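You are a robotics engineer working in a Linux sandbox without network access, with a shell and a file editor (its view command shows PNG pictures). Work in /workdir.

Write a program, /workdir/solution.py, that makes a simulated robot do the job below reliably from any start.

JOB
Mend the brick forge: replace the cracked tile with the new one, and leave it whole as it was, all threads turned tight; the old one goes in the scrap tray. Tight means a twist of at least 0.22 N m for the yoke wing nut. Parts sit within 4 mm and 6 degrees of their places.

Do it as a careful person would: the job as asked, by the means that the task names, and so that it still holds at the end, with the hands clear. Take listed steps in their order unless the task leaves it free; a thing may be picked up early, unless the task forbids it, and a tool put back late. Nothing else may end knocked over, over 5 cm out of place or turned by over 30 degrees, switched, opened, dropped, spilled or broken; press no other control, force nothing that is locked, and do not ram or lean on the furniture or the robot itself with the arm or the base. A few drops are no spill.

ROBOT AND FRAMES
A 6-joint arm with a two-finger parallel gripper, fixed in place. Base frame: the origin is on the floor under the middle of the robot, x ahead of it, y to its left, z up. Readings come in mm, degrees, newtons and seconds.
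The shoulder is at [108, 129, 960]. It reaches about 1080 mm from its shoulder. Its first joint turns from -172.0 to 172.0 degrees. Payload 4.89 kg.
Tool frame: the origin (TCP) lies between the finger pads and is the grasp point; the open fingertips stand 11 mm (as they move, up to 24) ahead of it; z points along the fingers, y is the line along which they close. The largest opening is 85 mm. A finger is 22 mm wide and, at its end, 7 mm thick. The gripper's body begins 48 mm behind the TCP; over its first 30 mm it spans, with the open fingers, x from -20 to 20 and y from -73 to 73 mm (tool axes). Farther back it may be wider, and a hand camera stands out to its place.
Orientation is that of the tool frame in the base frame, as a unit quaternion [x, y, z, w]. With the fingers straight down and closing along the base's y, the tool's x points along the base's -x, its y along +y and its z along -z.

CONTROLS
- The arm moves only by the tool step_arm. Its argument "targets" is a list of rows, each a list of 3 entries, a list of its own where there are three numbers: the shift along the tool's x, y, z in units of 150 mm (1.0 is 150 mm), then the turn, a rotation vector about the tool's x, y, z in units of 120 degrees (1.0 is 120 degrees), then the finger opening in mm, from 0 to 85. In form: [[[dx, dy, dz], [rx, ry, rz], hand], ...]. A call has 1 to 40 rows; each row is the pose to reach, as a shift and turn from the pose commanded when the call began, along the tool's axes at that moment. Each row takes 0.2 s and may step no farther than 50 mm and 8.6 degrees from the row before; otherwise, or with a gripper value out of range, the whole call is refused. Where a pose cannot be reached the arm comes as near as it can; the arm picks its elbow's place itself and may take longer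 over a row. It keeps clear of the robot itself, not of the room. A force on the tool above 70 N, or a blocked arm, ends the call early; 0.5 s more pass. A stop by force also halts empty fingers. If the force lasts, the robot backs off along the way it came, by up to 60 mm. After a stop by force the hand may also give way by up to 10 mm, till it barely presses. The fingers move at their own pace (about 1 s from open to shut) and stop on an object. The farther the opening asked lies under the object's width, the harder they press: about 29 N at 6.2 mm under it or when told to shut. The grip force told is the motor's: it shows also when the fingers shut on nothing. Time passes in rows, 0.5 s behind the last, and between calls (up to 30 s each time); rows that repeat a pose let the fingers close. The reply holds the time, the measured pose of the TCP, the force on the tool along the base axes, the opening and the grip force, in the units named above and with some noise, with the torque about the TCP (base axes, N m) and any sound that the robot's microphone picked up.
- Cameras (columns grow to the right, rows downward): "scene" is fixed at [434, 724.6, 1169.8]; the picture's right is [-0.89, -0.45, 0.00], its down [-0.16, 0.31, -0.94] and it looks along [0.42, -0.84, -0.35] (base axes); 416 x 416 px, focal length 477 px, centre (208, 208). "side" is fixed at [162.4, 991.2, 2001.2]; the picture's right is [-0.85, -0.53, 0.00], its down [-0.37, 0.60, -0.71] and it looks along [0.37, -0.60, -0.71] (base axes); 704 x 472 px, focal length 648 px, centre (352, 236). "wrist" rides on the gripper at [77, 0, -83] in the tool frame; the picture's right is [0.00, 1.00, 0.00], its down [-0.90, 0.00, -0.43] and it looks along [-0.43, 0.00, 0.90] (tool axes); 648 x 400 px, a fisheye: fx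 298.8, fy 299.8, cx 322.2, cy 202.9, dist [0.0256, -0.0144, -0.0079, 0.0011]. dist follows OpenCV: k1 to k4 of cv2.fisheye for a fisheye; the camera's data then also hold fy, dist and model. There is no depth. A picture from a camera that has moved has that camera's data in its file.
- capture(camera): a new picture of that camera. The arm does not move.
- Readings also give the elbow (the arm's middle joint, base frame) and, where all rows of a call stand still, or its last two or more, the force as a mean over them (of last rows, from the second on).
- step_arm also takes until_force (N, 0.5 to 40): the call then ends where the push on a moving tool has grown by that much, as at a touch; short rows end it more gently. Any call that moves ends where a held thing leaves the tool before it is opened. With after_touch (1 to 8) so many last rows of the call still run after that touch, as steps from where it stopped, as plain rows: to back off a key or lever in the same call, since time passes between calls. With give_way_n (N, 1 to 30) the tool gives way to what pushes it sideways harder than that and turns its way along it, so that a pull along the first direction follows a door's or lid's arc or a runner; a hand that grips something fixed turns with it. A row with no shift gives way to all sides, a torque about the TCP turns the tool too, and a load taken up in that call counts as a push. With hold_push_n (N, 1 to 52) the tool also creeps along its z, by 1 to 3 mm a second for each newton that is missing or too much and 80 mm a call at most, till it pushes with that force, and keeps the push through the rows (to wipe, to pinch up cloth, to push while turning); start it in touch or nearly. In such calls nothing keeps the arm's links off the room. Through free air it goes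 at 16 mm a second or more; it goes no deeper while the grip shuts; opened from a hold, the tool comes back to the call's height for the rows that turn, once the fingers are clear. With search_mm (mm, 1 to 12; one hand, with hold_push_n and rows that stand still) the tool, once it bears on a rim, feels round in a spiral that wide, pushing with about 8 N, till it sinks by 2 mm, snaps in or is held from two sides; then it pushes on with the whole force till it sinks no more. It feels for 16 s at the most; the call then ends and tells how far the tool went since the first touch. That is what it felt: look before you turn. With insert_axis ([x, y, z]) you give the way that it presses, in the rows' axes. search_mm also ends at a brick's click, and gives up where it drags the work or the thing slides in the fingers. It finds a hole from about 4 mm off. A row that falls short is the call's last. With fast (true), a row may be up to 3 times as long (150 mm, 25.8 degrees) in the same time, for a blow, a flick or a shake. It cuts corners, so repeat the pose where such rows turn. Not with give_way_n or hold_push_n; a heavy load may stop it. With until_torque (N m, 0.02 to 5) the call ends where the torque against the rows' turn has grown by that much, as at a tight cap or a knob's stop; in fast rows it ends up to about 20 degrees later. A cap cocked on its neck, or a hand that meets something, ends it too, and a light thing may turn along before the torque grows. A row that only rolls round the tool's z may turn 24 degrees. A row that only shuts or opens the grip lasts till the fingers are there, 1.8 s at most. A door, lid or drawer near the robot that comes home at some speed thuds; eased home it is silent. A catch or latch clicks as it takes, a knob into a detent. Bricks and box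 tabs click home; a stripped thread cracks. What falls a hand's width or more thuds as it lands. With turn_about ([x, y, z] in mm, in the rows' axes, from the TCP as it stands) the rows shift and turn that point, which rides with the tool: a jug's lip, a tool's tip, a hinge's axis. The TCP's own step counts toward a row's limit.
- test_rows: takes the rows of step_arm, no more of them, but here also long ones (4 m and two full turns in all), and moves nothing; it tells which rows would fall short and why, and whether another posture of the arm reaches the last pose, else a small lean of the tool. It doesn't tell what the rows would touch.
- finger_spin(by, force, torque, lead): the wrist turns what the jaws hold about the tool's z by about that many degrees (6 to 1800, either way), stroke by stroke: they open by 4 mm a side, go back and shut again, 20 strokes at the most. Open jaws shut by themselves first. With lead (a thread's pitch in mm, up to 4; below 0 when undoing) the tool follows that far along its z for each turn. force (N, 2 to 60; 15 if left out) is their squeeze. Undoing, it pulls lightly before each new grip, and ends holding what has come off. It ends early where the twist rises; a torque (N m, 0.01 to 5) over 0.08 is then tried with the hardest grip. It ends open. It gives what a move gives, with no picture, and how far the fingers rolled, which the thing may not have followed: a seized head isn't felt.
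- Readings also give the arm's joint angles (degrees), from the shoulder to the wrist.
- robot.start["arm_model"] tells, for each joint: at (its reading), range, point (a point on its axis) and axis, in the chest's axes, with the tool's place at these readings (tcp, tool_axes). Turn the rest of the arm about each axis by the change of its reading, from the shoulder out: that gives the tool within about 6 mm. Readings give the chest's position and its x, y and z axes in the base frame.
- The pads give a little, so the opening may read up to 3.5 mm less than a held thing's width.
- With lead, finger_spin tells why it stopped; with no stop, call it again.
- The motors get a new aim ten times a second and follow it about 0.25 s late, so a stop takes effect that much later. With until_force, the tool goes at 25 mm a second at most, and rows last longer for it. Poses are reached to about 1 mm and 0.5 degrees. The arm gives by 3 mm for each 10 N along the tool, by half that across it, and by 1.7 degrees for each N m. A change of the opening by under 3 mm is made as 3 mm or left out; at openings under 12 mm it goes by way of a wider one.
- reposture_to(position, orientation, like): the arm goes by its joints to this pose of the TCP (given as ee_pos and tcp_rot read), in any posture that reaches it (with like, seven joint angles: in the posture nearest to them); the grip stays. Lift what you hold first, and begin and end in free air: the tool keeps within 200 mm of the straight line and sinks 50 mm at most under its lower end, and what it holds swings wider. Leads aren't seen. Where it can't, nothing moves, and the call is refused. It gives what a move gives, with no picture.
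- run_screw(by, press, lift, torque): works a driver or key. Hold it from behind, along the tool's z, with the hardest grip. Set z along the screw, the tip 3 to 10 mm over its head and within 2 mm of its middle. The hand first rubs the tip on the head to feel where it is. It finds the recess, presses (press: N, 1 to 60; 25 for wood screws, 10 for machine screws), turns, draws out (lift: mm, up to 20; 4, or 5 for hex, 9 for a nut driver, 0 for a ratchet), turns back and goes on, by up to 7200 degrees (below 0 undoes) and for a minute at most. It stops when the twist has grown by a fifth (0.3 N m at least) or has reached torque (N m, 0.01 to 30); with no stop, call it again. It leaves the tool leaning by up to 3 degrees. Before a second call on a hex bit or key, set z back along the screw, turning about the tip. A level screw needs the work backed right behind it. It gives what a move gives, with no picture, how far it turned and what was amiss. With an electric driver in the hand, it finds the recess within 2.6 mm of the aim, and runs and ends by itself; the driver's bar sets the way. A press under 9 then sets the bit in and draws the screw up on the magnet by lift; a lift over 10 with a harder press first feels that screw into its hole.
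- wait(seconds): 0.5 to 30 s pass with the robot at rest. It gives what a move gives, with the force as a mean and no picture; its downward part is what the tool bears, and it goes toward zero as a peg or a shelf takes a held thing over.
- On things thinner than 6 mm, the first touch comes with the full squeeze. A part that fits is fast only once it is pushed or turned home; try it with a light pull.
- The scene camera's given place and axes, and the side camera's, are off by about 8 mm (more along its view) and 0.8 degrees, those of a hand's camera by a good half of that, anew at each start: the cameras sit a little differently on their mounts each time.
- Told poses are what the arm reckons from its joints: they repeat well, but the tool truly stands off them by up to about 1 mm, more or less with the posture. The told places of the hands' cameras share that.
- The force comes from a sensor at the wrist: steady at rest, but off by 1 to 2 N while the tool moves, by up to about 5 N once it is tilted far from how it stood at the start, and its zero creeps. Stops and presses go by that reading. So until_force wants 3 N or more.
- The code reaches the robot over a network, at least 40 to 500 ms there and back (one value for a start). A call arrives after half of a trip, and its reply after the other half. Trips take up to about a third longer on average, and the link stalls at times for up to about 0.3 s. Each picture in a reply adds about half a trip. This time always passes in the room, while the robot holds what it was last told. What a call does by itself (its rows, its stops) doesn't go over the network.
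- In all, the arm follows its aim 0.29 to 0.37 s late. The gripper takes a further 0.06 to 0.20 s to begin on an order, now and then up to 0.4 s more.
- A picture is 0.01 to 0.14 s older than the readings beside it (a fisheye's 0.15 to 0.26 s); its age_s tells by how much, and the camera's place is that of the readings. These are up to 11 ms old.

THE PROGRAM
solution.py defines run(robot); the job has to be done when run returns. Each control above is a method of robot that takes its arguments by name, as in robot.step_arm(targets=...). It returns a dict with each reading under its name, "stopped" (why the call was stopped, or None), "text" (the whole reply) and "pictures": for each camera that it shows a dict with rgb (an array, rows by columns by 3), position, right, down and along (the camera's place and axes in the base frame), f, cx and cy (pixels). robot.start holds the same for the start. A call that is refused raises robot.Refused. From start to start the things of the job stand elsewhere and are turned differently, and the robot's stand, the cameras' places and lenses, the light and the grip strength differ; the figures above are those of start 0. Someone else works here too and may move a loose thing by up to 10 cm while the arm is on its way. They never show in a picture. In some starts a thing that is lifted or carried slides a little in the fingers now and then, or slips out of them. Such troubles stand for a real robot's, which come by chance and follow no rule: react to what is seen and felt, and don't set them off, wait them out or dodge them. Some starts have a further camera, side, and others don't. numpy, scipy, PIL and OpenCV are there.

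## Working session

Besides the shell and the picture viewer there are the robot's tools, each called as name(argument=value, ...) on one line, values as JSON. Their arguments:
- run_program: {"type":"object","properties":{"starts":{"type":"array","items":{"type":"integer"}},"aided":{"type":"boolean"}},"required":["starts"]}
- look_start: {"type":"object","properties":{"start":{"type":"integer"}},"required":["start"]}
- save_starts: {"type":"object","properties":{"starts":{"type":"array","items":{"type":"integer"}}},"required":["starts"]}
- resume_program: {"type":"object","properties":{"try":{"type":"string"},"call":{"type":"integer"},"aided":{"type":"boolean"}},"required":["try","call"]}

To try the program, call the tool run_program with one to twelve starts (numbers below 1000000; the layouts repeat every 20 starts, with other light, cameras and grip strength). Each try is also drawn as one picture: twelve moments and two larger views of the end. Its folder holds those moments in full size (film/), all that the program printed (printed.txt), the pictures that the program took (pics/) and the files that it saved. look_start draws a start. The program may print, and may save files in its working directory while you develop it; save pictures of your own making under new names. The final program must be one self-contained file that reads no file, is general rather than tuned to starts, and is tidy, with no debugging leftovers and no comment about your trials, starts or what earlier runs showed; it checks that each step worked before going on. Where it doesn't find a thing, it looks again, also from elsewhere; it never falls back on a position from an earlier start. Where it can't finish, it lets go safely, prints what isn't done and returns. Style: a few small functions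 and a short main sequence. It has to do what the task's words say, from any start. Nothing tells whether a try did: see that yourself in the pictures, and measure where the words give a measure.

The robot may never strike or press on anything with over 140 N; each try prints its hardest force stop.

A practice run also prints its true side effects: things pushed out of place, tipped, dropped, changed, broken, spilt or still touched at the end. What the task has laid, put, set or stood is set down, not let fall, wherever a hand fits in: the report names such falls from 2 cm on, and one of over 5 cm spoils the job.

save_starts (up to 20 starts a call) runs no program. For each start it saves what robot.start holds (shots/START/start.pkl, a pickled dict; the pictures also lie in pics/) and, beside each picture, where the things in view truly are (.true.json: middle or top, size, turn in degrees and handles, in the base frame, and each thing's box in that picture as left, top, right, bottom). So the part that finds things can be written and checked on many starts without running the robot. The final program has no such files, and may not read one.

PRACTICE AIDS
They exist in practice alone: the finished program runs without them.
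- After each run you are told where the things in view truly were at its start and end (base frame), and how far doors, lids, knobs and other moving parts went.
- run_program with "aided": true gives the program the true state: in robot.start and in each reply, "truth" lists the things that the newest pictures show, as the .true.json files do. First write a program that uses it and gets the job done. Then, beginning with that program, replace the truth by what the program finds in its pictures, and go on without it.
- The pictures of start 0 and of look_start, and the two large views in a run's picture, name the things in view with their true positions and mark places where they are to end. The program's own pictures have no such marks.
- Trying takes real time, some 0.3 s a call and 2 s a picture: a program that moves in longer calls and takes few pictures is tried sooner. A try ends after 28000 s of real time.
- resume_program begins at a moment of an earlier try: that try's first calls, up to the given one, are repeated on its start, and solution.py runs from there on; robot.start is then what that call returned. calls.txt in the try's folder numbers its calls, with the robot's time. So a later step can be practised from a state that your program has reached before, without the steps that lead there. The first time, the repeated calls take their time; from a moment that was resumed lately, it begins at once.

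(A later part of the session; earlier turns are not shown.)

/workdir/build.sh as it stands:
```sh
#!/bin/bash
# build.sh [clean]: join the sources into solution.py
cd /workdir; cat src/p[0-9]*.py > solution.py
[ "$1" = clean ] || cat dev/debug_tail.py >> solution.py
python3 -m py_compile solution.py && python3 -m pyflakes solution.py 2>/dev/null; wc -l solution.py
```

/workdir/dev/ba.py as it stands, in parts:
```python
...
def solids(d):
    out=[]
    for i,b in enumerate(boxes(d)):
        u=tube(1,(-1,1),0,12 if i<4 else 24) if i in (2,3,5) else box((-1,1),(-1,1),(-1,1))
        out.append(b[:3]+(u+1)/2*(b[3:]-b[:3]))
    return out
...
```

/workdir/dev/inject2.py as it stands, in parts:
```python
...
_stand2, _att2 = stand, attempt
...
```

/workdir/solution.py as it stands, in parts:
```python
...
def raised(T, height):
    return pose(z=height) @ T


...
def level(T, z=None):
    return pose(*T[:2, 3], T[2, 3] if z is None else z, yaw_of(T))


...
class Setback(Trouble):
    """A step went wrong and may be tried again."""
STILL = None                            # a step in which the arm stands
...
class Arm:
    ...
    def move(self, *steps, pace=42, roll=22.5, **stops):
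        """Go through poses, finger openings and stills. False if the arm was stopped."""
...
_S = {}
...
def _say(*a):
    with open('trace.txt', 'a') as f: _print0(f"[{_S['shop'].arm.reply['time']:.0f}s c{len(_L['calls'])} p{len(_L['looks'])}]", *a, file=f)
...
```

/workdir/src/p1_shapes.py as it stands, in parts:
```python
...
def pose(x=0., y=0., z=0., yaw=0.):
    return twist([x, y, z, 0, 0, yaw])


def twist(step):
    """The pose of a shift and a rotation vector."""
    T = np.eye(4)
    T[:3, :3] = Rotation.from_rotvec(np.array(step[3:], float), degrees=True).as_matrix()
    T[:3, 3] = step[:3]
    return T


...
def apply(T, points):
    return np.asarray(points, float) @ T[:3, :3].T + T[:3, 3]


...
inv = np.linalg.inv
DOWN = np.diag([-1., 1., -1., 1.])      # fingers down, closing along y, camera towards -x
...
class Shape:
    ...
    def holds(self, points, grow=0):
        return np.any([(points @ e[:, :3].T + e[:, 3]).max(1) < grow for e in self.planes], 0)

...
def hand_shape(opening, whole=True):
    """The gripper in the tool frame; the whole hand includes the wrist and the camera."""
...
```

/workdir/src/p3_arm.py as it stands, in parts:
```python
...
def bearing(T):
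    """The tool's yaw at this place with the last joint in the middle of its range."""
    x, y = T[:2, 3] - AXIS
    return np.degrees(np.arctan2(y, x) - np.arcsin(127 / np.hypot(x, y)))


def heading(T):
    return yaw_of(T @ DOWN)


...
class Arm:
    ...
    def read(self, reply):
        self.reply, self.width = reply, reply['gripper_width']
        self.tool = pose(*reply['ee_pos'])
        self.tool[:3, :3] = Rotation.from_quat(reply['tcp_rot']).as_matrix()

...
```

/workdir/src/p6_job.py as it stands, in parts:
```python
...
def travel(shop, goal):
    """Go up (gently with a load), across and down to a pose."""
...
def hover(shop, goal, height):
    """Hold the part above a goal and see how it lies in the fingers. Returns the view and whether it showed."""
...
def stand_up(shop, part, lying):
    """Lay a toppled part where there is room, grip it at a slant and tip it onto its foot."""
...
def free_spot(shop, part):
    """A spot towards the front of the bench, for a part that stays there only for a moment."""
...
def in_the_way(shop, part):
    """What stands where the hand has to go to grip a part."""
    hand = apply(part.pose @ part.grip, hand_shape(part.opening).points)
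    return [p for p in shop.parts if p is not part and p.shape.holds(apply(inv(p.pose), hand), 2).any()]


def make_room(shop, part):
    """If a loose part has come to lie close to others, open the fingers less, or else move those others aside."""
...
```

```bash
cd /workdir; cat -n src/p6*
```

```text
     1	
     2	
     3	# ---------------------------------------------------------------- getting about and looking
     4	
     5	ASIDES = [(0, 0, 0), (0, 0, 110), (0, 110, 90), (0, -110, 90), (-110, 0, 90)]
     6	
     7	
     8	def above_all(shop, T, path):
     9	    """A pose of the tool, raised so far that the hand and its load clear everything along a path."""
    10	    points = hand_shape(round(shop.arm.width)).points
    11	    if shop.held:
    12	        points = np.vstack([points, apply(shop.hold, shop.held.shape.points)])
    13	    return reachable(raised(T, max(0, shop.bench.safe_height(points, path, shop.bodies()) - T[2, 3])))
    14	
    15	
    16	def travel(shop, goal):
    17	    """Go up (gently with a load), across and down to a pose."""
    18	    ends = shop.arm.aim, goal
    19	    for _ in range(2):
    20	        ends = [above_all(shop, T, [ends[0], *between(*ends, 8, 8)]) for T in ends]
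    21	    arrived = shop.arm.move(ends[0], pace=16 if shop.held else 42) and shop.arm.move(ends[1], STILL, goal, STILL, STILL)
    22	    check_grip(shop, arrived)
    23	    if not arrived:
    24	        raise Setback('the arm was stopped on its way')
    25	
    26	
    27	def look_from(shop, place):
    28	    travel(shop, above_all(shop, place, [place]))
    29	    return shop.arm.look()
    30	
    31	
    32	def viewpoint(part):
    33	    """A pose of the tool from which the camera sees a part well."""
    34	    facing = pose(z=part.shape.height + 110, yaw=0 if part.grip is None else heading(part.grip))
    35	    return level(part.pose) @ facing @ pose(25) @ DOWN
    36	
    37	
    38	def follow_frame(shop, view):
    39	    """Note where the frame stands. If it has been moved, the uppermost large part on it leads the way."""
    40	    frame, before = shop.frame, shop.frame.pose
    41	    T, score = refine([view], frame, before, shop.screens(frame))
    42	    if score < SURE:
    43	        mark = next((p for p in (shop.yoke, shop.roof, shop.new_tile, shop.old_tile) if p.seated), frame)
    44	        T, _ = search(view, mark, mark.pose, 130, shop.screens(frame, *[p for p in shop.parts if p.seated]))
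    45	        shop.shift(frame, level(T @ inv(mark.pose) @ before, shop.bench.z))
    46	        T, score = refine([view], frame, frame.pose, shop.screens(frame))
    47	    shop.shift(frame, level(T, shop.bench.z) if score > SURE else before)
    48	    return score > SURE
    49	
    50	
    51	def sight(shop, part, place):
    52	    """Look for a part from a place: where it was last, else round there, on the bench or in the forge."""
    53	    view = look_from(shop, place)
    54	    if part is shop.frame:
    55	        return follow_frame(shop, view)
    56	    trust, screens = .25 if part.seated and follow_frame(shop, view) else .1, shop.screens(part)
    57	    found = [refine([view], part, part.pose, screens)]
    58	    if found[0][1] < CLEAR:
    59	        heights = {part.pose[2, 3], shop.bench.z, shop.bench.z if part.seat is None else shop.seat(part)[2, 3]}
    60	        found += [search(view, part, level(part.pose, z), 130, screens) for z in heights]
    61	    T, score = max(found, key=lambda f: f[1] + trust * (gap(f[0], part.pose) < 3))
    62	    if score + (trust - .1) * (gap(T, part.pose) < 3) < SURE:
    63	        return False
    64	    part.pose = T
    65	    part.seated = part.seat is not None and gap(T, shop.seat(part)) < 10
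    66	    return True
    67	
    68	
    69	def locate(shop, part):
    70	    """Note where a part is, looking from higher up and from the sides if it is not where it was."""
    71	    for aside in ASIDES:
    72	        before = part.pose
    73	        if sight(shop, part, pose(*aside) @ viewpoint(part)):
    74	            if not any(aside) and gap(before, part.pose) < 20 or sight(shop, part, viewpoint(part)):
    75	                return
    76	    fallen = part in (shop.new_tile, *shop.stack) and find_fallen(shop, part)
    77	    raise Setback(f'the {part.name} ' + ('had fallen' if fallen else 'was not found'))
    78	
    79	
    80	# ---------------------------------------------------------------- taking and setting down
    81	
    82	def check_grip(shop, arrived=True):
    83	    """Make sure that the fingers still hold their part. If not, set down whatever else they have caught, and open."""
    84	    part, arm = shop.held, shop.arm
    85	    if not part or arrived and -5 < arm.width - part.width < 3:
    86	        return
    87	    arm.move(STILL, STILL, STILL)
    88	    if -5 < arm.width - part.width < 3:
    89	        return
    90	    shop.held, last = None, arm.tool @ shop.hold
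    91	    if gap(last, part.pose) > 30:
    92	        part.pose, part.seated = level(last, shop.bench.z), False
    93	    if arm.width > 3:
    94	        arm.move(raised(arm.aim, shop.bench.z + 15 - arm.aim[2, 3]), pace=4, until_force=6)
    95	    arm.move(part.opening, STILL)
    96	    raise Setback(f'the {part.name} is not in the fingers')
    97	
    98	
    99	def close_on(shop, part, grasp):
   100	    """Lower the open fingers round a part and shut them."""
   101	    arm = shop.arm
   102	    if not arm.move(grasp, STILL, pace=5, until_force=8):
   103	        arm.move(raised(arm.aim, 30))
   104	        raise Setback(f'the fingers met something on their way to the {part.name}')
   105	    x, _, z, _, pitch, _ = untwist(inv(arm.tool) @ part.pose @ part.grip)
   106	    shop.held, shop.hold = part, twist([x, 0, z, 0, pitch, 0]) @ inv(part.grip)
   107	    arm.move(0, STILL)
   108	    check_grip(shop)
   109	
   110	
   111	def approach(shop, part):
   112	    """Bring the open fingers over a part. A loose one gets a last look from there."""
   113	    before, over = part.pose, part.pose @ part.grip @ pose(z=-36)
   114	    shop.arm.move(part.opening)
   115	    if part.seated:
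   116	        travel(shop, over)
   117	    elif sight(shop, part, over) and gap(before, part.pose) > 4:
   118	        raise Setback(f'the {part.name} has moved')
   119	    part.pose = before
   120	
   121	
   122	def fetch(shop, part):
   123	    """Find a part, grip it and lift it free."""
   124	    arm = shop.arm
   125	    locate(shop, part)
   126	    if part.seated and part in shop.nuts:
   127	        unscrew(shop, part)
   128	    else:
   129	        part.spot = level(part.pose) if part.spot is None else part.spot
   130	        approach(shop, part)
   131	        close_on(shop, part, part.pose @ part.grip)
   132	    free = arm.move(raised(arm.aim, part.entry * part.seated + 8), STILL, pace=5, until_force=18)
   133	    check_grip(shop, free)
   134	    if not free:
   135	        lower(shop, part.pose)
   136	        let_go(shop)
   137	        raise Setback(f'the {part.name} sticks')
   138	    part.seated = False
   139	
   140	
   141	def hover(shop, goal, height):
   142	    """Hold the part above a goal and see how it lies in the fingers. Returns the view and whether it showed."""
   143	    part = shop.held
   144	    travel(shop, raised(goal, height) @ inv(shop.hold))
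   145	    view = shop.arm.look()
   146	    hold, score = in_hand(view, part, shop.hold, shop.screens(part))
   147	    if score > .4:
   148	        shop.hold = hold
   149	    return view, score > .4
   150	
   151	
   152	def lower(shop, goal, height=None):
   153	    """Lower the held part to a pose until it bears, yielding to chamfers. Returns the height still missing."""
   154	    arm, target = shop.arm, goal @ inv(shop.hold)
   155	    if height:
   156	        arm.move(raised(target, height), STILL, pace=20)
   157	    while True:
   158	        before = arm.tool[2, 3]
   159	        check_grip(shop, arm.move(raised(target, -10), pace=4, until_force=6))
   160	        missing = arm.tool[2, 3] - target[2, 3]
   161	        if missing < 1.5 or before - arm.tool[2, 3] < 1:
   162	            return missing
   163	        target = pose(*(arm.tool - target)[:2, 3]) @ target
   164	
   165	
   166	def let_go(shop):
   167	    part, shop.held = shop.held, None
   168	    part.pose = part.pose if part.seated else level(shop.arm.tool @ shop.hold)
   169	    shop.arm.move(part.opening, STILL)
   170	    shop.arm.move(raised(shop.arm.aim, 36), pace=12)
   171	
   172	
   173	def stand(shop, part):
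   174	    """Set the held part down on its spot; True if it bore there."""
   175	    if abs(lower(shop, part.spot, 90)) > 8:
   176	        shop.arm.move(raised(part.spot, 90) @ inv(shop.hold))
   177	        return False
   178	    let_go(shop)
   179	    part.pose = level(part.pose, part.spot[2, 3])
   180	    locate(shop, part)
   181	    return True
   182	
   183	
   184	def park(shop, part):
   185	    """Stand the held part on the bench; where something is twice in the way, choose another spot."""
   186	    for _ in range(3):
   187	        for _ in range(2):
   188	            hover(shop, part.spot, 90)
   189	            if stand(shop, part):
   190	                return
   191	        shop.bench.unknown = shop.bench.skyline([(part.shape, raised(part.spot, 30))], 0)
   192	        plan_spots(shop)
   193	    raise Trouble(f'the {part.name} could not be set down')
   194	
   195	
   196	def scrap(shop, part):
   197	    """Lay the held part in the tray."""
   198	    for _ in range(3):
   199	        part.spot = raised(shop.tray.pose, 4)
   200	        view, _ = hover(shop, part.spot, 90)
   201	        T, score = refine([view], shop.tray, shop.tray.pose, shop.screens())
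   202	        if score > SURE and gap(T, part.spot) < 6 and stand(shop, part):
   203	            sight(shop, shop.tray, viewpoint(part))
   204	            if gap(part.pose, shop.tray.pose) > 25:
   205	                raise Setback(f'the {part.name} lies beside the tray')
   206	            return
   207	        any(sight(shop, shop.tray, pose(*aside) @ viewpoint(shop.tray)) for aside in ASIDES[::-1])
   208	    raise Trouble(f'the {part.name} could not be laid in the tray')
   209	
   210	
   211	# ---------------------------------------------------------------- fallen parts
   212	
   213	def find_fallen(shop, part):
   214	    """Note the pose of a part that has landed askew, and stand a slim one up that lies on its side. False if not."""
   215	    around = pose(*part.pose[:2, 3], shop.bench.z)
   216	    places = [pose(x, y, 250) @ around @ DOWN for x, y in [(-90, 0), (-70, 130), (-190, 0), (-70, -130)]]
   217	    views = [look_from(shop, place) for place in places]
   218	    T, score, found = hunt(views, part, around, shop.screens(part), shop.bench)
   219	    if score < SURE or tilt_of(T) > 60 or found is not part and part not in (shop.back, shop.burner):
   220	        return False
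   221	    part.seated = False
   222	    if found is part:
   223	        part.pose = aligned(part, T, yaw_of(part.pose))
   224	        return True
   225	    part.pose, found.pose = None, T
   226	    shop.parts.append(found)
   227	    try:
   228	        stand_up(shop, part, found)
   229	    finally:
   230	        T = level(shop.parts.pop().pose, shop.bench.z)
   231	        part.pose = aligned(part, T, bearing(T) - heading(part.grip))
   232	    return True
   233	
   234	
   235	def stand_up(shop, part, lying):
   236	    """Lay a toppled part where there is room, grip it at a slant and tip it onto its foot."""
   237	    facing = 0 if abs(yaw_of(lying.pose) - bearing(lying.pose)) < 90 else 180
   238	    plumb = pose(0, 0, 29, facing) @ DOWN
   239	    slanted = twist([7, 0, 29, 0, 40 if facing else 50, 0]) @ pose(yaw=facing) @ DOWN
   240	    width = np.ptp(lying.shape.solids[0][:, 1])
   241	    lying.grip, lying.width, lying.opening = slanted, width, width + 16
   242	    lying.spot, lying.grip = free_spot(shop, lying), plumb
   243	    remove(shop, lying)
   244	    lying.grip = slanted
   245	    fetch(shop, lying)
   246	    risen = Part(part.name, part.shape, part.colour, width=width, opening=70, period=part.period)
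   247	    risen.grip, risen.pose = inv(lying.lie) @ slanted, lying.pose
   248	    shop.parts[-1], shop.held, shop.hold = risen, risen, shop.hold @ lying.lie
   249	    risen.spot = free_spot(shop, risen)
   250	    park(shop, risen)
   251	
   252	
   253	def free_spot(shop, part):
   254	    """A spot towards the front of the bench, for a part that stays there only for a moment."""
   255	    for margin in (40, 24, 12, 4):
   256	        spot = shop.bench.spot(part, shop.bodies(part), np.zeros((0, 3)), shop.frame.pose[:2, 3] - (100, 0), margin)
   257	        if spot is not None:
   258	            return spot
   259	    raise Trouble(f'there is no room to stand the {part.name} up')
   260	
   261	
   262	# ---------------------------------------------------------------- building up
   263	
   264	def insert(shop, part):
   265	    """Lower the held part into its place in the forge, seeking round it if it catches."""
   266	    depth = THREAD if part in shop.nuts else 0
   267	    for nudge in [(0, 0), (0, .9), (0, -.9), (-1.2, 0), (1.2, 0)]:
   268	        view, seen = hover(shop, shop.seat(part), part.entry + 20)
   269	        if not seen or tilt_of(shop.hold @ part.grip) > 12:
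   270	            raise Setback(f'the {part.name} lies askew in the fingers')
   271	        if not follow_frame(shop, view):
   272	            locate(shop, shop.frame)
   273	            continue
   274	        if part is shop.burner:
   275	            shop.hold = shop.hold @ pose(yaw=collar_turn(view, view.tool @ shop.hold))
   276	        for guide in shop.guides(part):
   277	            T, score = refine([view], guide, guide.pose, shop.screens(guide))
   278	            guide.pose = T if score > CLEAR else guide.pose
   279	        goal = shop.seat(part) @ pose(*nudge, depth)
   280	        missing = lower(shop, goal, part.entry - depth + 6)
   281	        if missing > 6 and part in (*shop.nuts, shop.burner):
   282	            shop.arm.move(*[STILL] * 5, hold_push_n=8, search_mm=4)
   283	            missing = (shop.arm.tool @ shop.hold)[2, 3] - goal[2, 3]
   284	        if missing < (4 if depth else 2.5):
   285	            return
   286	        shop.arm.move(raised(shop.arm.aim, part.entry + 20 - missing - depth), STILL, pace=8)
   287	    raise Setback(f'the {part.name} does not go in')
   288	
   289	
   290	def check_seat(shop, part):
   291	    locate(shop, part)
   292	    miss = untwist(inv(shop.seat(part)) @ part.pose)
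   293	    if np.linalg.norm(miss[:3]) > 2.5 or tilt_of(part.pose) > 2 or abs(miss[5]) > 3 and part not in shop.nuts:
   294	        raise Setback(f'the {part.name} does not sit in its place')
   295	
   296	
   297	# ---------------------------------------------------------------- wing nuts
   298	
   299	PITCH, THREAD = 1.25, 8                 # of the rods; how far a nut is screwed on
   300	SNUG, TIGHT = .17, .38                  # N m; the second is well above what the job asks
   301	
   302	
   303	def rise(shop, nut):
   304	    """How far a nut stands above its seat."""
   305	    return nut.pose[2, 3] - shop.seat(nut)[2, 3]
   306	
   307	
   308	def grip_nut(shop, nut, way):
   309	    """Grip a nut on its rod, with the wrist wound back for a stroke one way: 1 undoes, -1 does up."""
   310	    middle = bearing(nut.pose) - 30 * way
   311	    yaw = middle + wrap(heading(nut.pose @ nut.grip) - middle, 180)
   312	    nut.pose = pose(*nut.pose[:3, 3], yaw - heading(nut.grip))
   313	    grasp = raised(nut.pose @ nut.grip, np.clip(rise(shop, nut) + .3 * way, 0, THREAD) - rise(shop, nut))
   314	    if shop.held:
   315	        shop.held, over = None, pose(*grasp[:2, 3], grasp[2, 3] + 26, heading(shop.arm.aim)) @ DOWN
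   316	        shop.arm.move(nut.opening, over, STILL, raised(grasp, 26), STILL)
   317	    else:
   318	        shop.arm.move(nut.opening)
   319	        travel(shop, raised(grasp, 26))
   320	    close_on(shop, nut, grasp)
   321	
   322	
   323	def wind(shop, nut, angle, **stops):
   324	    """Turn the held nut (above 0 undoes), gripping anew when the wrist runs out. False if its twist stopped it."""
   325	    arm, way = shop.arm, np.sign(angle)
   326	    end = bearing(nut.pose) + 90 * way
   327	    while way * angle > 1:
   328	        if way * (end - heading(arm.aim)) < 4:
   329	            grip_nut(shop, nut, way)
   330	        before = heading(arm.aim)
   331	        free = arm.move(arm.aim @ pose(yaw=-min(angle, end - before, key=abs)), STILL, **stops)
   332	        turned = heading(arm.aim) - before
   333	        nut.pose = nut.pose @ pose(z=min(PITCH * turned / 360, THREAD - rise(shop, nut)), yaw=turned)
   334	        angle -= turned
   335	        check_grip(shop, free)
   336	        if not free:
   337	            return False
   338	    return True
   339	
   340	
   341	def lifts(shop):
   342	    """Whether a light pull lifts the held nut."""
   343	    return shop.arm.move(raised(shop.arm.aim, 5), STILL, pace=2.5, until_force=6)
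   344	
   345	
   346	def unscrew(shop, nut):
   347	    grip_nut(shop, nut, 1)
   348	    wind(shop, nut, (THREAD - rise(shop, nut)) * 360 / PITCH)
   349	    for _ in range(10):
   350	        if lifts(shop):
   351	            return
   352	        wind(shop, nut, 180)
   353	    raise Trouble(f'the {nut.name} does not come off')
   354	
   355	
   356	def screw_on(shop, nut):
   357	    """Run the held nut down its rod to just above the yoke, which a single nut would tip."""
   358	    start = level(shop.arm.tool @ shop.hold, shop.seat(nut)[2, 3] + THREAD)
   359	    nut.pose, nut.seated = start, True
   360	    if not wind(shop, nut, (.7 - THREAD) * 360 / PITCH, until_torque=.25):
   361	        raise Setback(f'the {nut.name} binds')
   362	    if lifts(shop):
   363	        nut.pose = level(nut.pose, start[2, 3])
   364	        raise Setback(f'the {nut.name} has not taken the thread')
   365	
   366	
   367	def tighten(shop, nut, torque):
   368	    """Do up the held nut until it holds a torque: steadily while it runs free, then in small steps."""
   369	    while rise(shop, nut) > -2.5:
   370	        wind(shop, nut, -4)
   371	        held = shop.arm.reply['ft_torque'][2]
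   372	        if held > torque:
   373	            return held
   374	        if held < .15:
   375	            wind(shop, nut, -110, roll=3, until_torque=.12)
   376	    raise Setback(f'the {nut.name} does not come tight')
   377	
   378	
   379	# ---------------------------------------------------------------- the job
   380	
   381	def remove(shop, part):
   382	    fetch(shop, part)
   383	    set_aside(shop, part)
   384	
   385	
   386	def install(shop, part):
   387	    fetch(shop, part)
   388	    insert(shop, part)
   389	    if part in shop.nuts:
   390	        screw_on(shop, part)
   391	    let_go(shop)
   392	    if not part.seated:
   393	        part.pose, part.seated = level(part.pose, shop.seat(part)[2, 3]), True
   394	    check_seat(shop, part)
   395	
   396	
   397	def clamp(shop, yoke):
   398	    """Do up the nuts in turn. The first to bear is eased off again, so that the yoke comes down level."""
   399	    (left, right), held = shop.nuts, {}
   400	    for nut, torque, ease in [(right, SNUG, 30), (left, SNUG, 0), (right, TIGHT, 0), (left, TIGHT, 0), (right, .3, 0)]:
   401	        locate(shop, nut)
   402	        grip_nut(shop, nut, -1)
   403	        held[nut] = tighten(shop, nut, torque)
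   404	        wind(shop, nut, ease)
   405	        let_go(shop)
   406	    check_seat(shop, yoke)
   407	    print(f'The wing nuts hold {held[left]:.2f} and {held[right]:.2f} N m.')
   408	
   409	
   410	def set_aside(shop, part):
   411	    (scrap if part is shop.old_tile else park)(shop, part)
   412	
   413	
   414	def recover(shop):
   415	    """Get the hand empty and clear."""
   416	    if shop.held and shop.held.seated:
   417	        let_go(shop)
   418	    elif shop.held:
   419	        set_aside(shop, shop.held)
   420	    shop.arm.move(raised(shop.arm.aim, 30), pace=10)
   421	
   422	
   423	def in_the_way(shop, part):
   424	    """What stands where the hand has to go to grip a part."""
   425	    hand = apply(part.pose @ part.grip, hand_shape(part.opening).points)
   426	    return [p for p in shop.parts if p is not part and p.shape.holds(apply(inv(p.pose), hand), 2).any()]
   427	
   428	
   429	def make_room(shop, part):
   430	    """If a loose part has come to lie close to others, open the fingers less, or else move those others aside."""
   431	    if not part.seated and in_the_way(shop, part):
   432	        part.opening = part.width + 6
   433	        for other in in_the_way(shop, part):
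   434	            if not other.seated and other not in (shop.frame, shop.tray, shop.old_tile):
   435	                fetch(shop, other)
   436	                plan_spots(shop)
   437	                park(shop, other)
   438	
   439	
   440	def attempt(shop, step, part):
   441	    """Do a step, with further tries after a setback."""
   442	    for count in range(6):
   443	        try:
   444	            if count:
   445	                recover(shop)
   446	                make_room(shop, part)
   447	            return step(shop, part)
   448	        except Setback as setback:
   449	            print(f'Trying again: {setback}.')
   450	    raise Trouble(f'could not {step.__name__} the {part.name}')
   451	
   452	
   453	def withdraw(shop):
   454	    """Set down whatever the hand holds and raise it clear of the work."""
   455	    with suppress(Trouble):
   456	        recover(shop)
   457	    with suppress(Trouble):
   458	        if shop.held:
   459	            travel(shop, raised(shop.held.spot, 90) @ inv(shop.hold))
   460	            lower(shop, shop.held.spot)
   461	            let_go(shop)
   462	    shop.arm.move(raised(shop.arm.aim, HIGH - shop.arm.aim[2, 3]), STILL, 85, pose(600, 0, HIGH) @ DOWN)
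   463	
   464	
   465	def run(robot):
   466	    shop = Shop(robot)
   467	    steps = [(remove, part) for part in shop.stack[::-1]]
   468	    steps += [(install, part) for part in (shop.new_tile, *shop.stack[1:-1])]
   469	    steps += [(clamp, shop.yoke), (install, shop.burner)]
   470	    try:
   471	        survey(shop)
   472	        plan_spots(shop)
   473	        while steps:
   474	            attempt(shop, *steps[0])
   475	            del steps[0]
   476	        print('The forge is mended.')
   477	    except (Trouble, robot.Refused) as trouble:
   478	        print(f'Stopped: {trouble}. Not done:', ', '.join(f'{step.__name__} the {part.name}' for step, part in steps))
   479	    withdraw(shop)
```

```bash
cd /workdir; python3 - <<'E'
import re
p='src/p6_job.py'; s=open(p).read()
old=s[s.index("def stand_up(shop, part, lying):"):s.index("    lying.spot, lying.grip = free_spot(shop, lying), plumb")]
new='''def stand_up(shop, part, lying):
    """Lay a toppled part where there is room, grip it at a slant and tip it onto its foot."""
    def awkwardness(facing):
        lying.grip = pose(0, 0, 35, facing) @ DOWN
        return abs(heading(lying.pose @ lying.grip) - bearing(lying.pose)) + 130 * bool(in_the_way(shop, lying))

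    width = np.ptp(lying.shape.solids[0][:, 1])
    lying.width, lying.opening = width, width + 16
    facing = min((0, 180), key=awkwardness)
    plumb = pose(0, 0, 35, facing) @ DOWN
    lying.grip = slanted = twist([7, 0, 29, 0, 40 if facing else 50, 0]) @ pose(yaw=facing) @ DOWN
'''
s=s.replace(old,new)
old=s[s.index("def in_the_way(shop, part):"):s.index("def make_room(shop, part):")]
new='''def in_the_way(shop, part):
    """What stands where the hand has to go to grip a part."""
    hand, T = hand_shape(part.opening), part.pose @ part.grip
    others = [(p, inv(p.pose) @ T) for p in shop.parts if p is not part and p.pose is not None]
    return [p for p, S in others
            if p.shape.holds(apply(S, hand.points), 2).any() or hand.holds(apply(inv(S), p.shape.points), 2).any()]


'''
s=s.replace(old,new)
open(p,'w').write(s)
E
sed -n 232,256p src/p6_job.py; cat dev/inject2.py; cat dev/debug_tail.py; ./build.sh
```

```text
    return True


def stand_up(shop, part, lying):
    """Lay a toppled part where there is room, grip it at a slant and tip it onto its foot."""
    def awkwardness(facing):
        lying.grip = pose(0, 0, 35, facing) @ DOWN
        return abs(heading(lying.pose @ lying.grip) - bearing(lying.pose)) + 130 * bool(in_the_way(shop, lying))

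    width = np.ptp(lying.shape.solids[0][:, 1])
    lying.width, lying.opening = width, width + 16
    facing = min((0, 180), key=awkwardness)
    plumb = pose(0, 0, 35, facing) @ DOWN
    lying.grip = slanted = twist([7, 0, 29, 0, 40 if facing else 50, 0]) @ pose(yaw=facing) @ DOWN
    lying.spot, lying.grip = free_spot(shop, lying), plumb
    remove(shop, lying)
    lying.grip = slanted
    fetch(shop, lying)
    risen = Part(part.name, part.shape, part.colour, width=width, opening=70, period=part.period)
    risen.grip, risen.pose = inv(lying.lie) @ slanted, lying.pose
    shop.parts[-1], shop.held, shop.hold = risen, risen, shop.hold @ lying.lie
    risen.spot = free_spot(shop, risen)
    park(shop, risen)




# ---- injected topples (development only)
_stand2, _att2 = stand, attempt
def attempt(shop, step, part):
    if 'rng' not in _S: _S['rng'] = np.random.default_rng(int(shop.frame.pose[0, 3] * 1000))
    _S['topple'] = step.__name__ == 'remove' and part.name in TOPPLE
    _att2(shop, step, part)
    if step.__name__ == 'remove' and part.name == LAST: raise Trouble('test stop')
def stand(shop, part):
    if not _S.get('topple'): return _stand2(shop, part)
    _S['topple'] = False
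    if part is shop.back: old = part.spot; part.spot = free_spot(shop, part); hover(shop, part.spot, 90)
    rng = _S['rng']; tops = shop.bench.skyline(shop.bodies(), 10) + 500 * shop.bench.front
    L = part.shape.height + 25
    cost = [(np.count_nonzero(tops[shop.bench.cells(part.spot[:3, 3] + np.linspace(20, L, 12)[:, None] * (np.cos(a), np.sin(a), 0))]) + rng.random() * 1.5, a) for a in np.radians(np.arange(0, 360, 15) if part is shop.burner else yaw_of(part.spot) + np.arange(0, 360, 90))]
    a = min(cost)[1]; tip = 14 if part is shop.burner else 44 if abs(wrap(np.degrees(a) - yaw_of(part.spot), 180)) < 45 else 54
    goal = raised(twist([*part.spot[:3, 3], -np.sin(a) * tip, np.cos(a) * tip, 0]) @ pose(yaw=yaw_of(part.spot)), 22)
    shop.arm.move(goal @ inv(shop.hold), STILL, STILL)
    shop.arm.move(85, STILL, raised(shop.arm.aim, 60), STILL, STILL)
    shop.held = None; part.pose = part.spot; part.spot = old if part is shop.back else part.spot; _say('INJECT topple', part.name, np.degrees(a))
    raise Setback('injected')
_hunt2 = hunt
def hunt(*a):
    r = _hunt2(*a); _say('HUNT', r[0][:3, 3], round(yaw_of(r[0])), round(tilt_of(r[0])), round(r[1], 2), r[2] is a[1], r[2].shape.height); return r


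# ======== development only ========
import pickle as _pk, time as _time, traceback as _tb
_L = {'looks': [], 'calls': [], 'fits': []}
_S = {}
np.set_printoptions(precision=1, suppress=True, linewidth=200)
def _state(shop):
    return {'poses': {p.name: (p.pose, p.seated, p.spot, p.seat) for p in shop.parts}, 'held': shop.held and shop.held.name, 'hold': shop.hold,
            'mount': shop.arm.camera.mount, 'tint': shop.arm.camera.tint, 'aim': shop.arm.aim, 'opening': shop.arm.opening}
def _say(*a):
    with open('trace.txt', 'a') as f: _print0(f"[{_S['shop'].arm.reply['time']:.0f}s c{len(_L['calls'])} p{len(_L['looks'])}]", *a, file=f)
_print0 = print
def print(*a):
    _say('>>', *a); _print0(*[str(x)[:300] if 'Trace' not in str(x) else x for x in a])
_look0, _send0, _init0 = Arm.look, Arm.send, Shop.__init__
def _init(self, robot):
    _init0(self, robot); _S['shop'] = self
def _look(self):
    v = _look0(self)
    _L['calls'].append(('look',))
    _L['looks'].append(dict(tool=v.tool, width=self.width, truth=self.reply.get('truth'), call=len(_L['calls']), **_state(_S['shop'])))
    return v
def _send(self, rows, **stops):
    done = _send0(self, rows, **stops); r = self.reply
    _L['calls'].append(('move', len(rows), stops, rows[-1], self.tool, self.width, r['contact_force'], r['ft_torque'], r['stopped'], r['text'], r['time']))
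    if (not done and not stops) or 'thud' in r['text'] or 'crack' in r['text'].replace('cracked tile', ''): _say('!!', r['stopped'], '|', r['text'][:260].replace('\n', ' '))
    return done
Arm.look, Arm.send, Shop.__init__ = _look, _send, _init
_fit0, _hover0 = fit, hover
def fit(*a, **k):
    r = _fit0(*a, **k); _S.setdefault('scores', []).append(round(r[1], 2)); return r
def hover(*a):
    _S['scores'] = []; return _hover0(*a)
_refine0 = refine
def refine(view, part, guess, screens, *a, **k):
    T, s = _refine0(view, part, guess, screens, *a, **k)
    _L['fits'].append((len(_L['looks']), part.name, guess, T, s))
    return T, s
def _wrap(name, show):
    f = globals()[name]
    def g(*a, **k):
        n = len(_L['fits']); shop = a[0]; before = _state(shop)
        r = f(*a, **k)
        text = show(shop, a[1:], r, _L['fits'][n:], before)
        if text: _say(text)
        return r
    g.__name__ = name; globals()[name] = g
def _d(A, B): return untwist(inv(A) @ B)[[0, 1, 2, 5]]
def _fits(fits): return ' '.join(f"{n.split()[-1]}:{s:.2f}" for _, n, _, _, s in fits)
def _show_sight(shop, a, r, fits, b):
    p = a[0]
    return f"see {p.name} {'' if r else 'NO '}{_fits(fits)} moved{_d(b['poses'][p.name][0], p.pose)}" + (f" seat{_d(shop.seat(p), p.pose)} frame{_d(b['poses']['frame'][0], shop.frame.pose)}" if p.seated else '')
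_wrap('sight', _show_sight)
_wrap('hover', lambda shop, a, r, fits, b: f"hover {shop.held.name} {np.array(_S['scores']) * 100} hold{untwist(shop.hold @ shop.held.grip)}")
_wrap('follow_frame', lambda shop, a, r, fits, b: shop.held and f"  {_fits(fits)}{_d(b['poses']['frame'][0], shop.frame.pose)}")
_wrap('lower', lambda shop, a, r, fits, b: f"  lower {r:.1f} off{_d(a[0], shop.arm.tool @ shop.hold)} F{np.array(shop.arm.reply['contact_force'])}")
_wrap('survey', lambda shop, a, r, fits, b: f"survey forge {shop.frame.pose[:3, 3]} {yaw_of(shop.frame.pose):.1f} mount {shop.arm.camera.mount[:3, 3]} tile {shop.new_tile.pose[:2, 3]} tray {shop.tray.pose[:2, 3]}")
_wrap('unscrew', lambda shop, a, r, fits, b: f"unscrewed, w {shop.arm.width}")
_wrap('tighten', lambda shop, a, r, fits, b: f"tight {shop.arm.reply['ft_torque']} rise {rise(shop, a[0]):.2f}")
_wrap('lifts', lambda shop, a, r, fits, b: f"  lifts {r}")
_attempt0 = attempt
def attempt(shop, step, part):
    if _S.get('skip', 0) > 0:
        _S['skip'] -= 1; _L.setdefault('steps', []).append(None); return
    _L.setdefault('steps', []).append((len(_L['calls']), part.name, step.__name__, _state(shop)))
    _attempt0(shop, step, part)
    if _S.get('stop') == len(_L['steps']) - 1: raise Trouble('test stop')
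_run0 = run
def run(robot):
    try:
        _run0(robot)
    except Exception:
        print(_tb.format_exc()[-1500:])
    finally:
        b = _S['shop'].bench
        _L['bench'] = b and b.__dict__
        _pk.dump(_L, open('log.pkl', 'wb'))
1303 solution.py
```

```bash
cd /workdir; sed -i 's/130 \* bool(in_the_way(shop, lying))/130 * len(in_the_way(shop, lying))/' src/p6_job.py
python3 - <<'E'
p='dev/inject2.py'; s=open(p).read()
s=s.replace("""    if part is shop.back: old = part.spot; part.spot = free_spot(shop, part); hover(shop, part.spot, 90)
""","""    if part is shop.back:
        old = part.spot; part.spot = free_spot(shop, part); hover(shop, part.spot, 90); _stand2(shop, part)
        way = _S['rng'].choice([-1, 1]); G = level(part.pose) @ part.grip
        shop.arm.move(0, STILL); travel(shop, level(part.pose) @ pose(-way * 32, 0, 14) @ part.grip)
        shop.arm.move(level(part.pose) @ pose(way * 22, 0, 14) @ part.grip, STILL, pace=12); shop.arm.move(raised(shop.arm.aim, 60), 60, STILL)
        part.spot = old; _say('INJECT push', way); raise Setback('injected')
""")
open(p,'w').write(s)
E
./build.sh; cat dev/inject2.py >> solution.py; echo "TOPPLE, LAST = ('back brick',), 'left wall'" >> solution.py; python3 -m py_compile solution.py; ls runs | tail -20
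```

```text
1303 solution.py
021_start116
021_start117
021_start118
021_start119
021_start120
021_start121
021_start122
021_start123
023_start1
023_start18
023_start4
023_start9
024_start1
024_start15
024_start18
024_start9
025_start11
025_start19
025_start2
025_start3
```

run_program(starts=[3,123,9,2], aided=true)

```text
start 3: the program ran to its end; ended at 617 s after 296 calls; force stops 0; side effects: none; picture: runs/026_start3/film.png
truly, at the start (base frame, mm): brick forge frame middle [793.0, -20.0, 818.0], turned -76.0 degrees; new tile middle [761.0, 174.0, 750.0], turned -98.0 degrees; stepped wall brick middle [819.0, -53.0, 806.0], turned -76.0 degrees; stepped wall brick middle [801.0, 22.0, 806.0], turned 104.0 degrees; roof brick middle [810.0, -15.0, 876.0], turned -76.0 degrees; clamp yoke middle [810.0, -15.0, 879.0], turned -76.0 degrees; gas burner tube middle [810.0, -15.0, 935.0], turned -76.0 degrees; yoke wing nut middle [791.0, 62.0, 886.0], turned -76.0 degrees; yoke wing nut middle [829.0, -93.0, 886.0], turned -76.0 degrees; cracked tile middle [810.0, -15.0, 776.0], turned -76.0 degrees; scrap tray top [810.0, -285.0, 744.0], turned -90.0 degrees
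truly, at the end (base frame, mm): brick forge frame middle [793.0, -20.0, 818.0], turned -76.0 degrees; new tile middle [761.0, 174.0, 750.0], turned -98.0 degrees; stepped wall brick middle [819.0, -53.0, 806.0], turned -76.0 degrees; stepped wall brick middle [801.0, 22.0, 806.0], turned 104.0 degrees; back brick middle [863.0, -199.0, 754.0], turned -4.0 degrees; roof brick middle [930.0, 184.0, 770.0], turned -15.0 degrees; clamp yoke middle [658.0, -199.0, 749.0], turned -90.0 degrees; gas burner tube middle [826.0, 249.0, 821.0], turned -90.0 degrees; yoke wing nut middle [722.0, 105.0, 751.0], turned -15.0 degrees; yoke wing nut middle [642.0, 18.0, 751.0], turned -61.0 degrees; cracked tile middle [810.0, -15.0, 776.0], turned -76.0 degrees; scrap tray top [810.0, -285.0, 744.0], turned -90.0 degrees
Trying again: injected.
Trying again: the back brick is not in the fingers.
Trying again: the back brick is not in the fingers.
Trying again: the arm was stopped on its way.
Trying again: the arm was stopped on its way.
Trying again: the arm was stopped on its way.
Stopped: could not remove the back brick. Not done: remove the back brick, remove the right wall, remove the left wall, remove the cracked tile, install the new tile, install the left wall, install the right wall, install the back brick, install the roof, install the yoke, install the left wing nut, install the right wing nut, clamp the yoke, install

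start 123: the program ran to its end; ended at 819 s after 380 calls; force stops 0; side effects: none; picture: runs/026_start123/film.png
truly, at the start (base frame, mm): brick forge frame middle [793.0, -20.0, 818.0], turned -76.0 degrees; new tile middle [761.0, 174.0, 750.0], turned -98.0 degrees; stepped wall brick middle [819.0, -53.0, 806.0], turned -76.0 degrees; stepped wall brick middle [801.0, 22.0, 806.0], turned 104.0 degrees; roof brick middle [810.0, -15.0, 876.0], turned -76.0 degrees; clamp yoke middle [810.0, -15.0, 879.0], turned -76.0 degrees; gas burner tube middle [810.0, -15.0, 935.0], turned -76.0 degrees; yoke wing nut middle [791.0, 62.0, 886.0], turned -76.0 degrees; yoke wing nut middle [829.0, -93.0, 886.0], turned -76.0 degrees; cracked tile middle [810.0, -15.0, 776.0], turned -76.0 degrees; scrap tray top [810.0, -285.0, 744.0], turned -90.0 degrees
truly, at the end (base frame, mm): brick forge frame middle [793.0, -20.0, 818.0], turned -76.0 degrees; new tile middle [761.0, 174.0, 750.0], turned -98.0 degrees; stepped wall brick middle [642.0, 184.0, 780.0], turned 0.0 degrees; stepped wall brick middle [825.0, -168.0, 780.0], turned 105.0 degrees; back brick middle [650.0, 41.0, 769.0], turned 180.0 degrees; roof brick middle [929.0, 185.0, 770.0], turned -15.0 degrees; clamp yoke middle [659.0, -215.0, 749.0], turned -90.0 degrees; gas burner tube middle [841.0, 249.0, 821.0], turned -90.0 degrees; yoke wing nut middle [739.0, 256.0, 751.0], turned 83.0 degrees; yoke wing nut middle [722.0, 105.0, 751.0], turned -14.0 degrees; cracked tile middle [810.0, -15.0, 776.0], turned -76.0 degrees; scrap tray top [810.0, -285.0, 744.0], turned -90.0 degrees
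Trying again: injected.
Trying again: the back brick had fallen.
Stopped: test stop. Not done: remove the left wall, remove the cracked tile, install the new tile, install the left wall, install the right wall, install the back brick, install the roof, install the yoke, install the left wing nut, install the right wing nut, clamp the yoke, install the burner

start 9: the program ran to its end; ended at 871 s after 380 calls; force stops 0; side effects: none; picture: runs/026_start9/film.png
truly, at the start (base frame, mm): brick forge frame middle [799.0, 133.0, 818.0], turned -90.0 degrees; new tile middle [820.0, 392.0, 750.0], turned -173.0 degrees; stepped wall brick middle [817.0, 94.0, 806.0], turned -90.0 degrees; stepped wall brick middle [817.0, 172.0, 806.0], turned 90.0 degrees; roof brick middle [817.0, 133.0, 876.0], turned -90.0 degrees; clamp yoke middle [817.0, 133.0, 879.0], turned -90.0 degrees; gas burner tube middle [817.0, 133.0, 935.0], turned -90.0 degrees; yoke wing nut middle [817.0, 213.0, 886.0], turned -90.0 degrees; yoke wing nut middle [817.0, 53.0, 886.0], turned -90.0 degrees; cracked tile middle [817.0, 133.0, 776.0], turned -90.0 degrees; scrap tray top [760.0, -85.0, 744.0], turned -90.0 degrees; scrap tray middle [760.0, -85.0, 755.0], turned -90.0 degrees
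truly, at the end (base frame, mm): brick forge frame middle [799.0, 133.0, 818.0], turned -90.0 degrees; new tile middle [820.0, 392.0, 750.0], turned -173.0 degrees; stepped wall brick middle [632.0, 20.0, 780.0], turned -15.0 degrees; stepped wall brick middle [657.0, 445.0, 780.0], turned 105.0 degrees; back brick middle [913.0, -2.0, 769.0], turned 180.0 degrees; roof brick middle [714.0, 332.0, 770.0], turned -165.0 degrees; clamp yoke middle [610.0, 229.0, 749.0], turned 90.0 degrees; gas burner tube middle [888.0, 278.0, 821.0], turned -90.0 degrees; yoke wing nut middle [913.0, -90.0, 751.0], turned 1.0 degrees; yoke wing nut middle [616.0, -107.0, 751.0], turned -45.0 degrees; cracked tile middle [817.0, 133.0, 776.0], turned -90.0 degrees; scrap tray top [760.0, -85.0, 744.0], turned -90.0 degrees; scrap tray middle [760.0, -85.0, 755.0], turned -90.0 degrees
Trying again: injected.
Trying again: the back brick had fallen.
Stopped: test stop. Not done: remove the left wall, remove the cracked tile, install the new tile, install the left wall, install the right wall, install the back brick, install the roof, install the yoke, install the left wing nut, install the right wing nut, clamp the yoke, install the burner

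start 2: the program ran to its end; ended at 732 s after 304 calls; force stops 0; side effects: none; picture: runs/026_start2/film.png
truly, at the start (base frame, mm): brick forge frame middle [729.0, -10.0, 818.0], turned -122.0 degrees; new tile middle [779.0, 224.0, 750.0], turned -6.0 degrees; stepped wall brick middle [724.0, -52.0, 806.0], turned -122.0 degrees; stepped wall brick middle [765.0, 14.0, 806.0], turned 58.0 degrees; back brick middle [795.0, -50.0, 815.0], turned -122.0 degrees; roof brick middle [744.0, -19.0, 876.0], turned -122.0 degrees; clamp yoke middle [744.0, -19.0, 879.0], turned -122.0 degrees; gas burner tube middle [744.0, -19.0, 935.0], turned -122.0 degrees; yoke wing nut middle [786.0, 49.0, 886.0], turned -122.0 degrees; yoke wing nut middle [702.0, -87.0, 886.0], turned -122.0 degrees; cracked tile middle [744.0, -19.0, 776.0], turned -122.0 degrees; scrap tray top [810.0, -235.0, 744.0], turned -90.0 degrees; door middle [49.0, -596.0, 999.0], turned to 0.0 degrees (shut 0.0, open 100.0)
truly, at the end (base frame, mm): brick forge frame middle [729.0, -10.0, 818.0], turned -122.0 degrees; new tile middle [779.0, 224.0, 750.0], turned -6.0 degrees; stepped wall brick middle [724.0, -52.0, 806.0], turned -122.0 degrees; stepped wall brick middle [765.0, 14.0, 806.0], turned 58.0 degrees; back brick middle [664.0, 114.0, 754.0], turned -176.0 degrees; roof brick middle [920.0, 230.0, 770.0], turned -75.0 degrees; clamp yoke middle [656.0, -219.0, 749.0], turned 90.0 degrees; gas burner tube middle [896.0, 45.0, 821.0], turned -90.0 degrees; yoke wing nut middle [712.0, 246.0, 751.0], turned 32.0 degrees; yoke wing nut middle [704.0, 301.0, 751.0], turned 61.0 degrees; cracked tile middle [744.0, -19.0, 776.0], turned -122.0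 degrees; scrap tray top [810.0, -235.0, 744.0], turned -90.0 degrees
truly, parts that move: door turns from 0 (shut) to 100 (open) degrees: 0 at the start, 0 to 0 on the way, 0 at the end
Trying again: injected.
Trying again: the fingers met something on their way to the back brick.
Trying again: the arm was stopped on its way.
Trying again: the fingers met something on their way to the back brick.
Trying again: the arm was stopped on its way.
Trying again: the back brick is not in the fingers.
Stopped: could not remove the back brick. Not done: remove the back brick, remove the right wall, remove the left wall, remove the cracked tile, install the new tile, install the left wall, install the right wall, install the back brick, install the roof, install the yoke, install the left wing nut, install the right wing nut, clamp the yoke, install
```

```bash
cd /workdir; for r in 026_start3 026_start2; do echo == $r; grep -n "INJECT" runs/$r/trace.txt; awk '/INJECT/{f=1} f' runs/$r/trace.txt | cut -c1-260 | head -40; done; cat dev/t43.py
```

```text
== 026_start3
31:[516s c240 p25] INJECT push 1
[516s c240 p25] INJECT push 1
[516s c240 p25] >> Trying again: injected.
[520s c244 p26] see back brick brick:0.18 brick:0.51 brick:0.38 brick:0.61 brick:0.61 brick:0.40 brick:0.61 brick:0.61 brick:0.39 moved[25.3 -4.9  0.1 84.7]
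[527s c247 p27] see back brick NO brick:0.55 brick:0.52 brick:0.38 brick:0.52 brick:0.53 brick:0.52 brick:0.53 brick:0.51 brick:0.54 brick:0.50 moved[0. 0. 0. 0.]
[532s c250 p28] see back brick brick:0.66 brick:0.60 brick:0.38 brick:0.60 brick:0.48 brick:0.54 brick:0.50 brick:0.55 brick:0.53 brick:0.50 moved[ -4.3 -12.3   0.    1.1]
[538s c253 p29] see back brick brick:0.65 brick:0.43 brick:0.28 brick:0.43 brick:0.53 brick:0.36 brick:0.51 brick:0.52 brick:0.35 brick:0.50 moved[1.4 0.6 0.  0.3]
[545s c257 p30] see back brick NO brick:0.32 brick:0.16 brick:0.16 brick:0.52 brick:0.51 brick:0.16 brick:0.52 brick:0.53 brick:0.15 moved[ 0.  0.  0. -0.]
[555s c261 p30] >> Trying again: the back brick is not in the fingers.
[559s c265 p31] see back brick brick:0.63 brick:0.32 brick:0.32 brick:0.40 brick:0.58 brick:0.58 brick:0.51 brick:0.56 brick:0.57 brick:0.52 moved[-0.1  0.4  0.  -0.6]
[566s c269 p32] see back brick NO brick:0.36 brick:0.09 brick:0.11 brick:0.50 brick:0.47 brick:0.16 brick:0.50 brick:0.47 brick:0.16 moved[0. 0. 0. 0.]
[576s c273 p32] >> Trying again: the back brick is not in the fingers.
[580s c277 p33] see back brick NO brick:0.54 brick:0.30 brick:0.30 brick:0.29 brick:0.61 brick:0.60 brick:0.60 brick:0.60 brick:0.60 brick:0.60 moved[0. 0. 0. 0.]
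[585s c280 p34] see back brick brick:0.57 brick:0.71 brick:0.75 brick:0.56 brick:0.48 brick:0.52 brick:0.55 brick:0.46 brick:0.51 moved[ 8.5 -8.1 46.   0.6]
[591s c283 p35] see back brick NO brick:0.47 brick:0.40 brick:0.40 brick:0.40 brick:0.44 brick:0.39 brick:0.40 brick:0.56 brick:0.56 brick:0.56 moved[0. 0. 0. 0.]
[597s c286 p36] see back brick brick:0.27 brick:0.70 brick:0.70 brick:0.32 brick:0.70 brick:0.70 brick:0.33 brick:0.80 brick:0.80 brick:0.80 moved[ -1.   28.4 -46.   88.6]
[603s c288 p36] !! None | time: 603.4 ee_pos: [846.4, -156.9, 968.4] tcp_rot: [0.975, -0.221, 0.0, 0.003] contact_force: [-0.4, -0.8, -0.1] ft_torque: [0.13, -0.06, 0.0] gripper_width: 44.5 grip_force: 0.0 joint angles: [-20.8, 45.2, 0.0, 51.9, 97.3, 90.3, -17
[603s c288 p36] >> Trying again: the arm was stopped on its way.
[607s c291 p36] !! None | time: 606.6 ee_pos: [846.8, -156.9, 996.5] tcp_rot: [0.975, -0.222, 0.0, 0.003] contact_force: [-0.8, -1.2, -0.3] ft_torque: [0.18, -0.12, -0.01] gripper_width: 44.5 grip_force: 0.1 joint angles: [-20.8, 44.8, 0.0, 48.6, 93.5, 90.3, -
[607s c291 p36] >> Trying again: the arm was stopped on its way.
[610s c294 p36] !! None | time: 609.9 ee_pos: [847.2, -155.9, 1022.3] tcp_rot: [0.975, -0.222, 0.0, 0.003] contact_force: [-0.5, -1.1, -0.3] ft_torque: [0.17, -0.09, 0.0] gripper_width: 44.5 grip_force: 0.0 joint angles: [-20.7, 44.7, 0.0, 45.1, 89.8, 90.3, -1
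[610s c294 p36] >> Trying again: the arm was stopped on its way.
[610s c294 p36] >> Stopped: could not remove the back brick. Not done: remove the back brick, remove the right wall, remove the left wall, remove the cracked tile, install the new tile, install the left wall, install the right wall, install the back brick, ins
== 026_start2
31:[584s c240 p25] INJECT push 1
[584s c240 p25] INJECT push 1
[584s c240 p25] >> Trying again: injected.
[589s c244 p26] see back brick brick:0.16 brick:0.54 brick:0.44 brick:0.62 brick:0.69 brick:0.71 brick:0.63 brick:0.70 brick:0.69 moved[28.7 -4.   0.  79.3]
[597s c247 p27] see back brick brick:0.40 brick:0.57 brick:0.57 brick:0.26 brick:0.45 brick:0.44 brick:0.63 brick:0.44 brick:0.44 brick:0.66 moved[  5.9 -11.6  -0.   89.6]
[611s c251 p28] see back brick NO brick:0.41 brick:0.33 brick:0.40 brick:0.29 brick:0.47 brick:0.47 brick:0.44 brick:0.47 brick:0.47 brick:0.44 moved[0. 0. 0. 0.]
[618s c253 p28] >> Trying again: the fingers met something on their way to the back brick.
[623s c257 p29] see back brick NO brick:0.56 brick:0.42 brick:0.45 brick:0.49 brick:0.49 brick:0.46 brick:0.49 brick:0.49 brick:0.46 moved[0. 0. 0. 0.]
[630s c260 p30] see back brick NO brick:0.56 brick:0.58 brick:0.58 brick:0.58 brick:0.57 brick:0.47 brick:0.54 brick:0.56 brick:0.46 brick:0.54 moved[0. 0. 0. 0.]
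[636s c262 p30] !! None | time: 635.6 ee_pos: [641.0, 134.4, 1011.6] tcp_rot: [0.999, 0.037, 0.001, -0.002] contact_force: [-0.2, -0.7, 0.5] ft_torque: [0.06, -0.03, -0.01] gripper_width: 44.5 grip_force: 0.0 joint angles: [0.0, 14.6, 0.0, 92.9, 107.5, 89.8, 1
[636s c262 p30] >> Trying again: the arm was stopped on its way.
[641s c266 p31] see back brick brick:0.61 brick:0.36 brick:0.56 brick:0.57 brick:0.50 brick:0.57 brick:0.57 brick:0.50 brick:0.57 moved[-1.  -2.9  0.  -0.3]
[649s c270 p32] see back brick NO brick:0.56 brick:0.27 brick:0.28 brick:0.37 brick:0.43 brick:0.42 brick:0.35 brick:0.44 brick:0.41 moved[0. 0. 0. 0.]
[656s c272 p32] >> Trying again: the fingers met something on their way to the back brick.
[661s c276 p33] see back brick NO brick:0.56 brick:0.36 brick:0.50 brick:0.55 brick:0.55 brick:0.49 brick:0.55 brick:0.55 brick:0.49 moved[0. 0. 0. 0.]
[668s c279 p34] see back brick brick:0.66 brick:0.65 brick:0.65 brick:0.65 brick:0.66 brick:0.50 brick:0.54 brick:0.67 brick:0.51 brick:0.53 moved[-1.6 -2.6 -0.   0. ]
[674s c282 p35] see back brick NO brick:0.56 brick:0.48 brick:0.46 brick:0.58 brick:0.58 brick:0.58 brick:0.58 brick:0.58 brick:0.58 moved[ 0.  0.  0. -0.]
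[680s c284 p35] !! None | time: 680.0 ee_pos: [647.0, 133.1, 938.5] tcp_rot: [0.999, 0.037, 0.0, 0.001] contact_force: [0.2, -1.7, 0.0] ft_torque: [0.2, 0.03, -0.02] gripper_width: 34.3 grip_force: 0.0 joint angles: [0.0, 19.1, 0.0, 98.5, 117.6, 90.1, 175.7] e
[680s c284 p35] >> Trying again: the arm was stopped on its way.
[685s c288 p36] see back brick NO brick:0.48 brick:0.42 brick:0.42 brick:0.55 brick:0.55 brick:0.53 brick:0.54 brick:0.58 brick:0.54 moved[ 0.  0.  0. -0.]
[692s c291 p37] see back brick brick:0.73 brick:0.61 brick:0.61 brick:0.61 brick:0.70 brick:0.48 brick:0.22 brick:0.71 brick:0.51 brick:0.22 moved[-0.2  0.2 -0.  -0.1]
[699s c294 p38] see back brick brick:0.60 brick:0.46 brick:0.58 brick:0.60 brick:0.61 brick:0.59 brick:0.60 brick:0.60 brick:0.61 moved[  9.6   4.4  -0.  -89.8]
[712s c298 p39] see back brick brick:0.39 brick:0.31 brick:0.43 brick:0.31 brick:0.60 brick:0.42 brick:0.57 brick:0.61 brick:0.41 brick:0.59 moved[ -2.8  -0.8  -0.  -89.1]
[724s c302 p39] >> Trying again: the back brick is not in the fingers.
[724s c302 p39] >> Stopped: could not remove the back brick. Not done: remove the back brick, remove the right wall, remove the left wall, remove the cracked tile, install the new tile, install the left wall, install the right wall, install the back brick, ins
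from lab import *
ims=[]
for a in sys.argv[1:]:
    r,ps=a.split(':'); R=Run(r)
    for p in map(int,ps.split(',')):
        im=np.array(Image.open(R.fs[p-1 if p>0 else p]).convert('RGB'))[:340,100:550].copy(); cv2.putText(im,f'{r} p{p}',(4,14),0,.5,(255,255,0),1); ims.append(im)
tile(ims,3)
```

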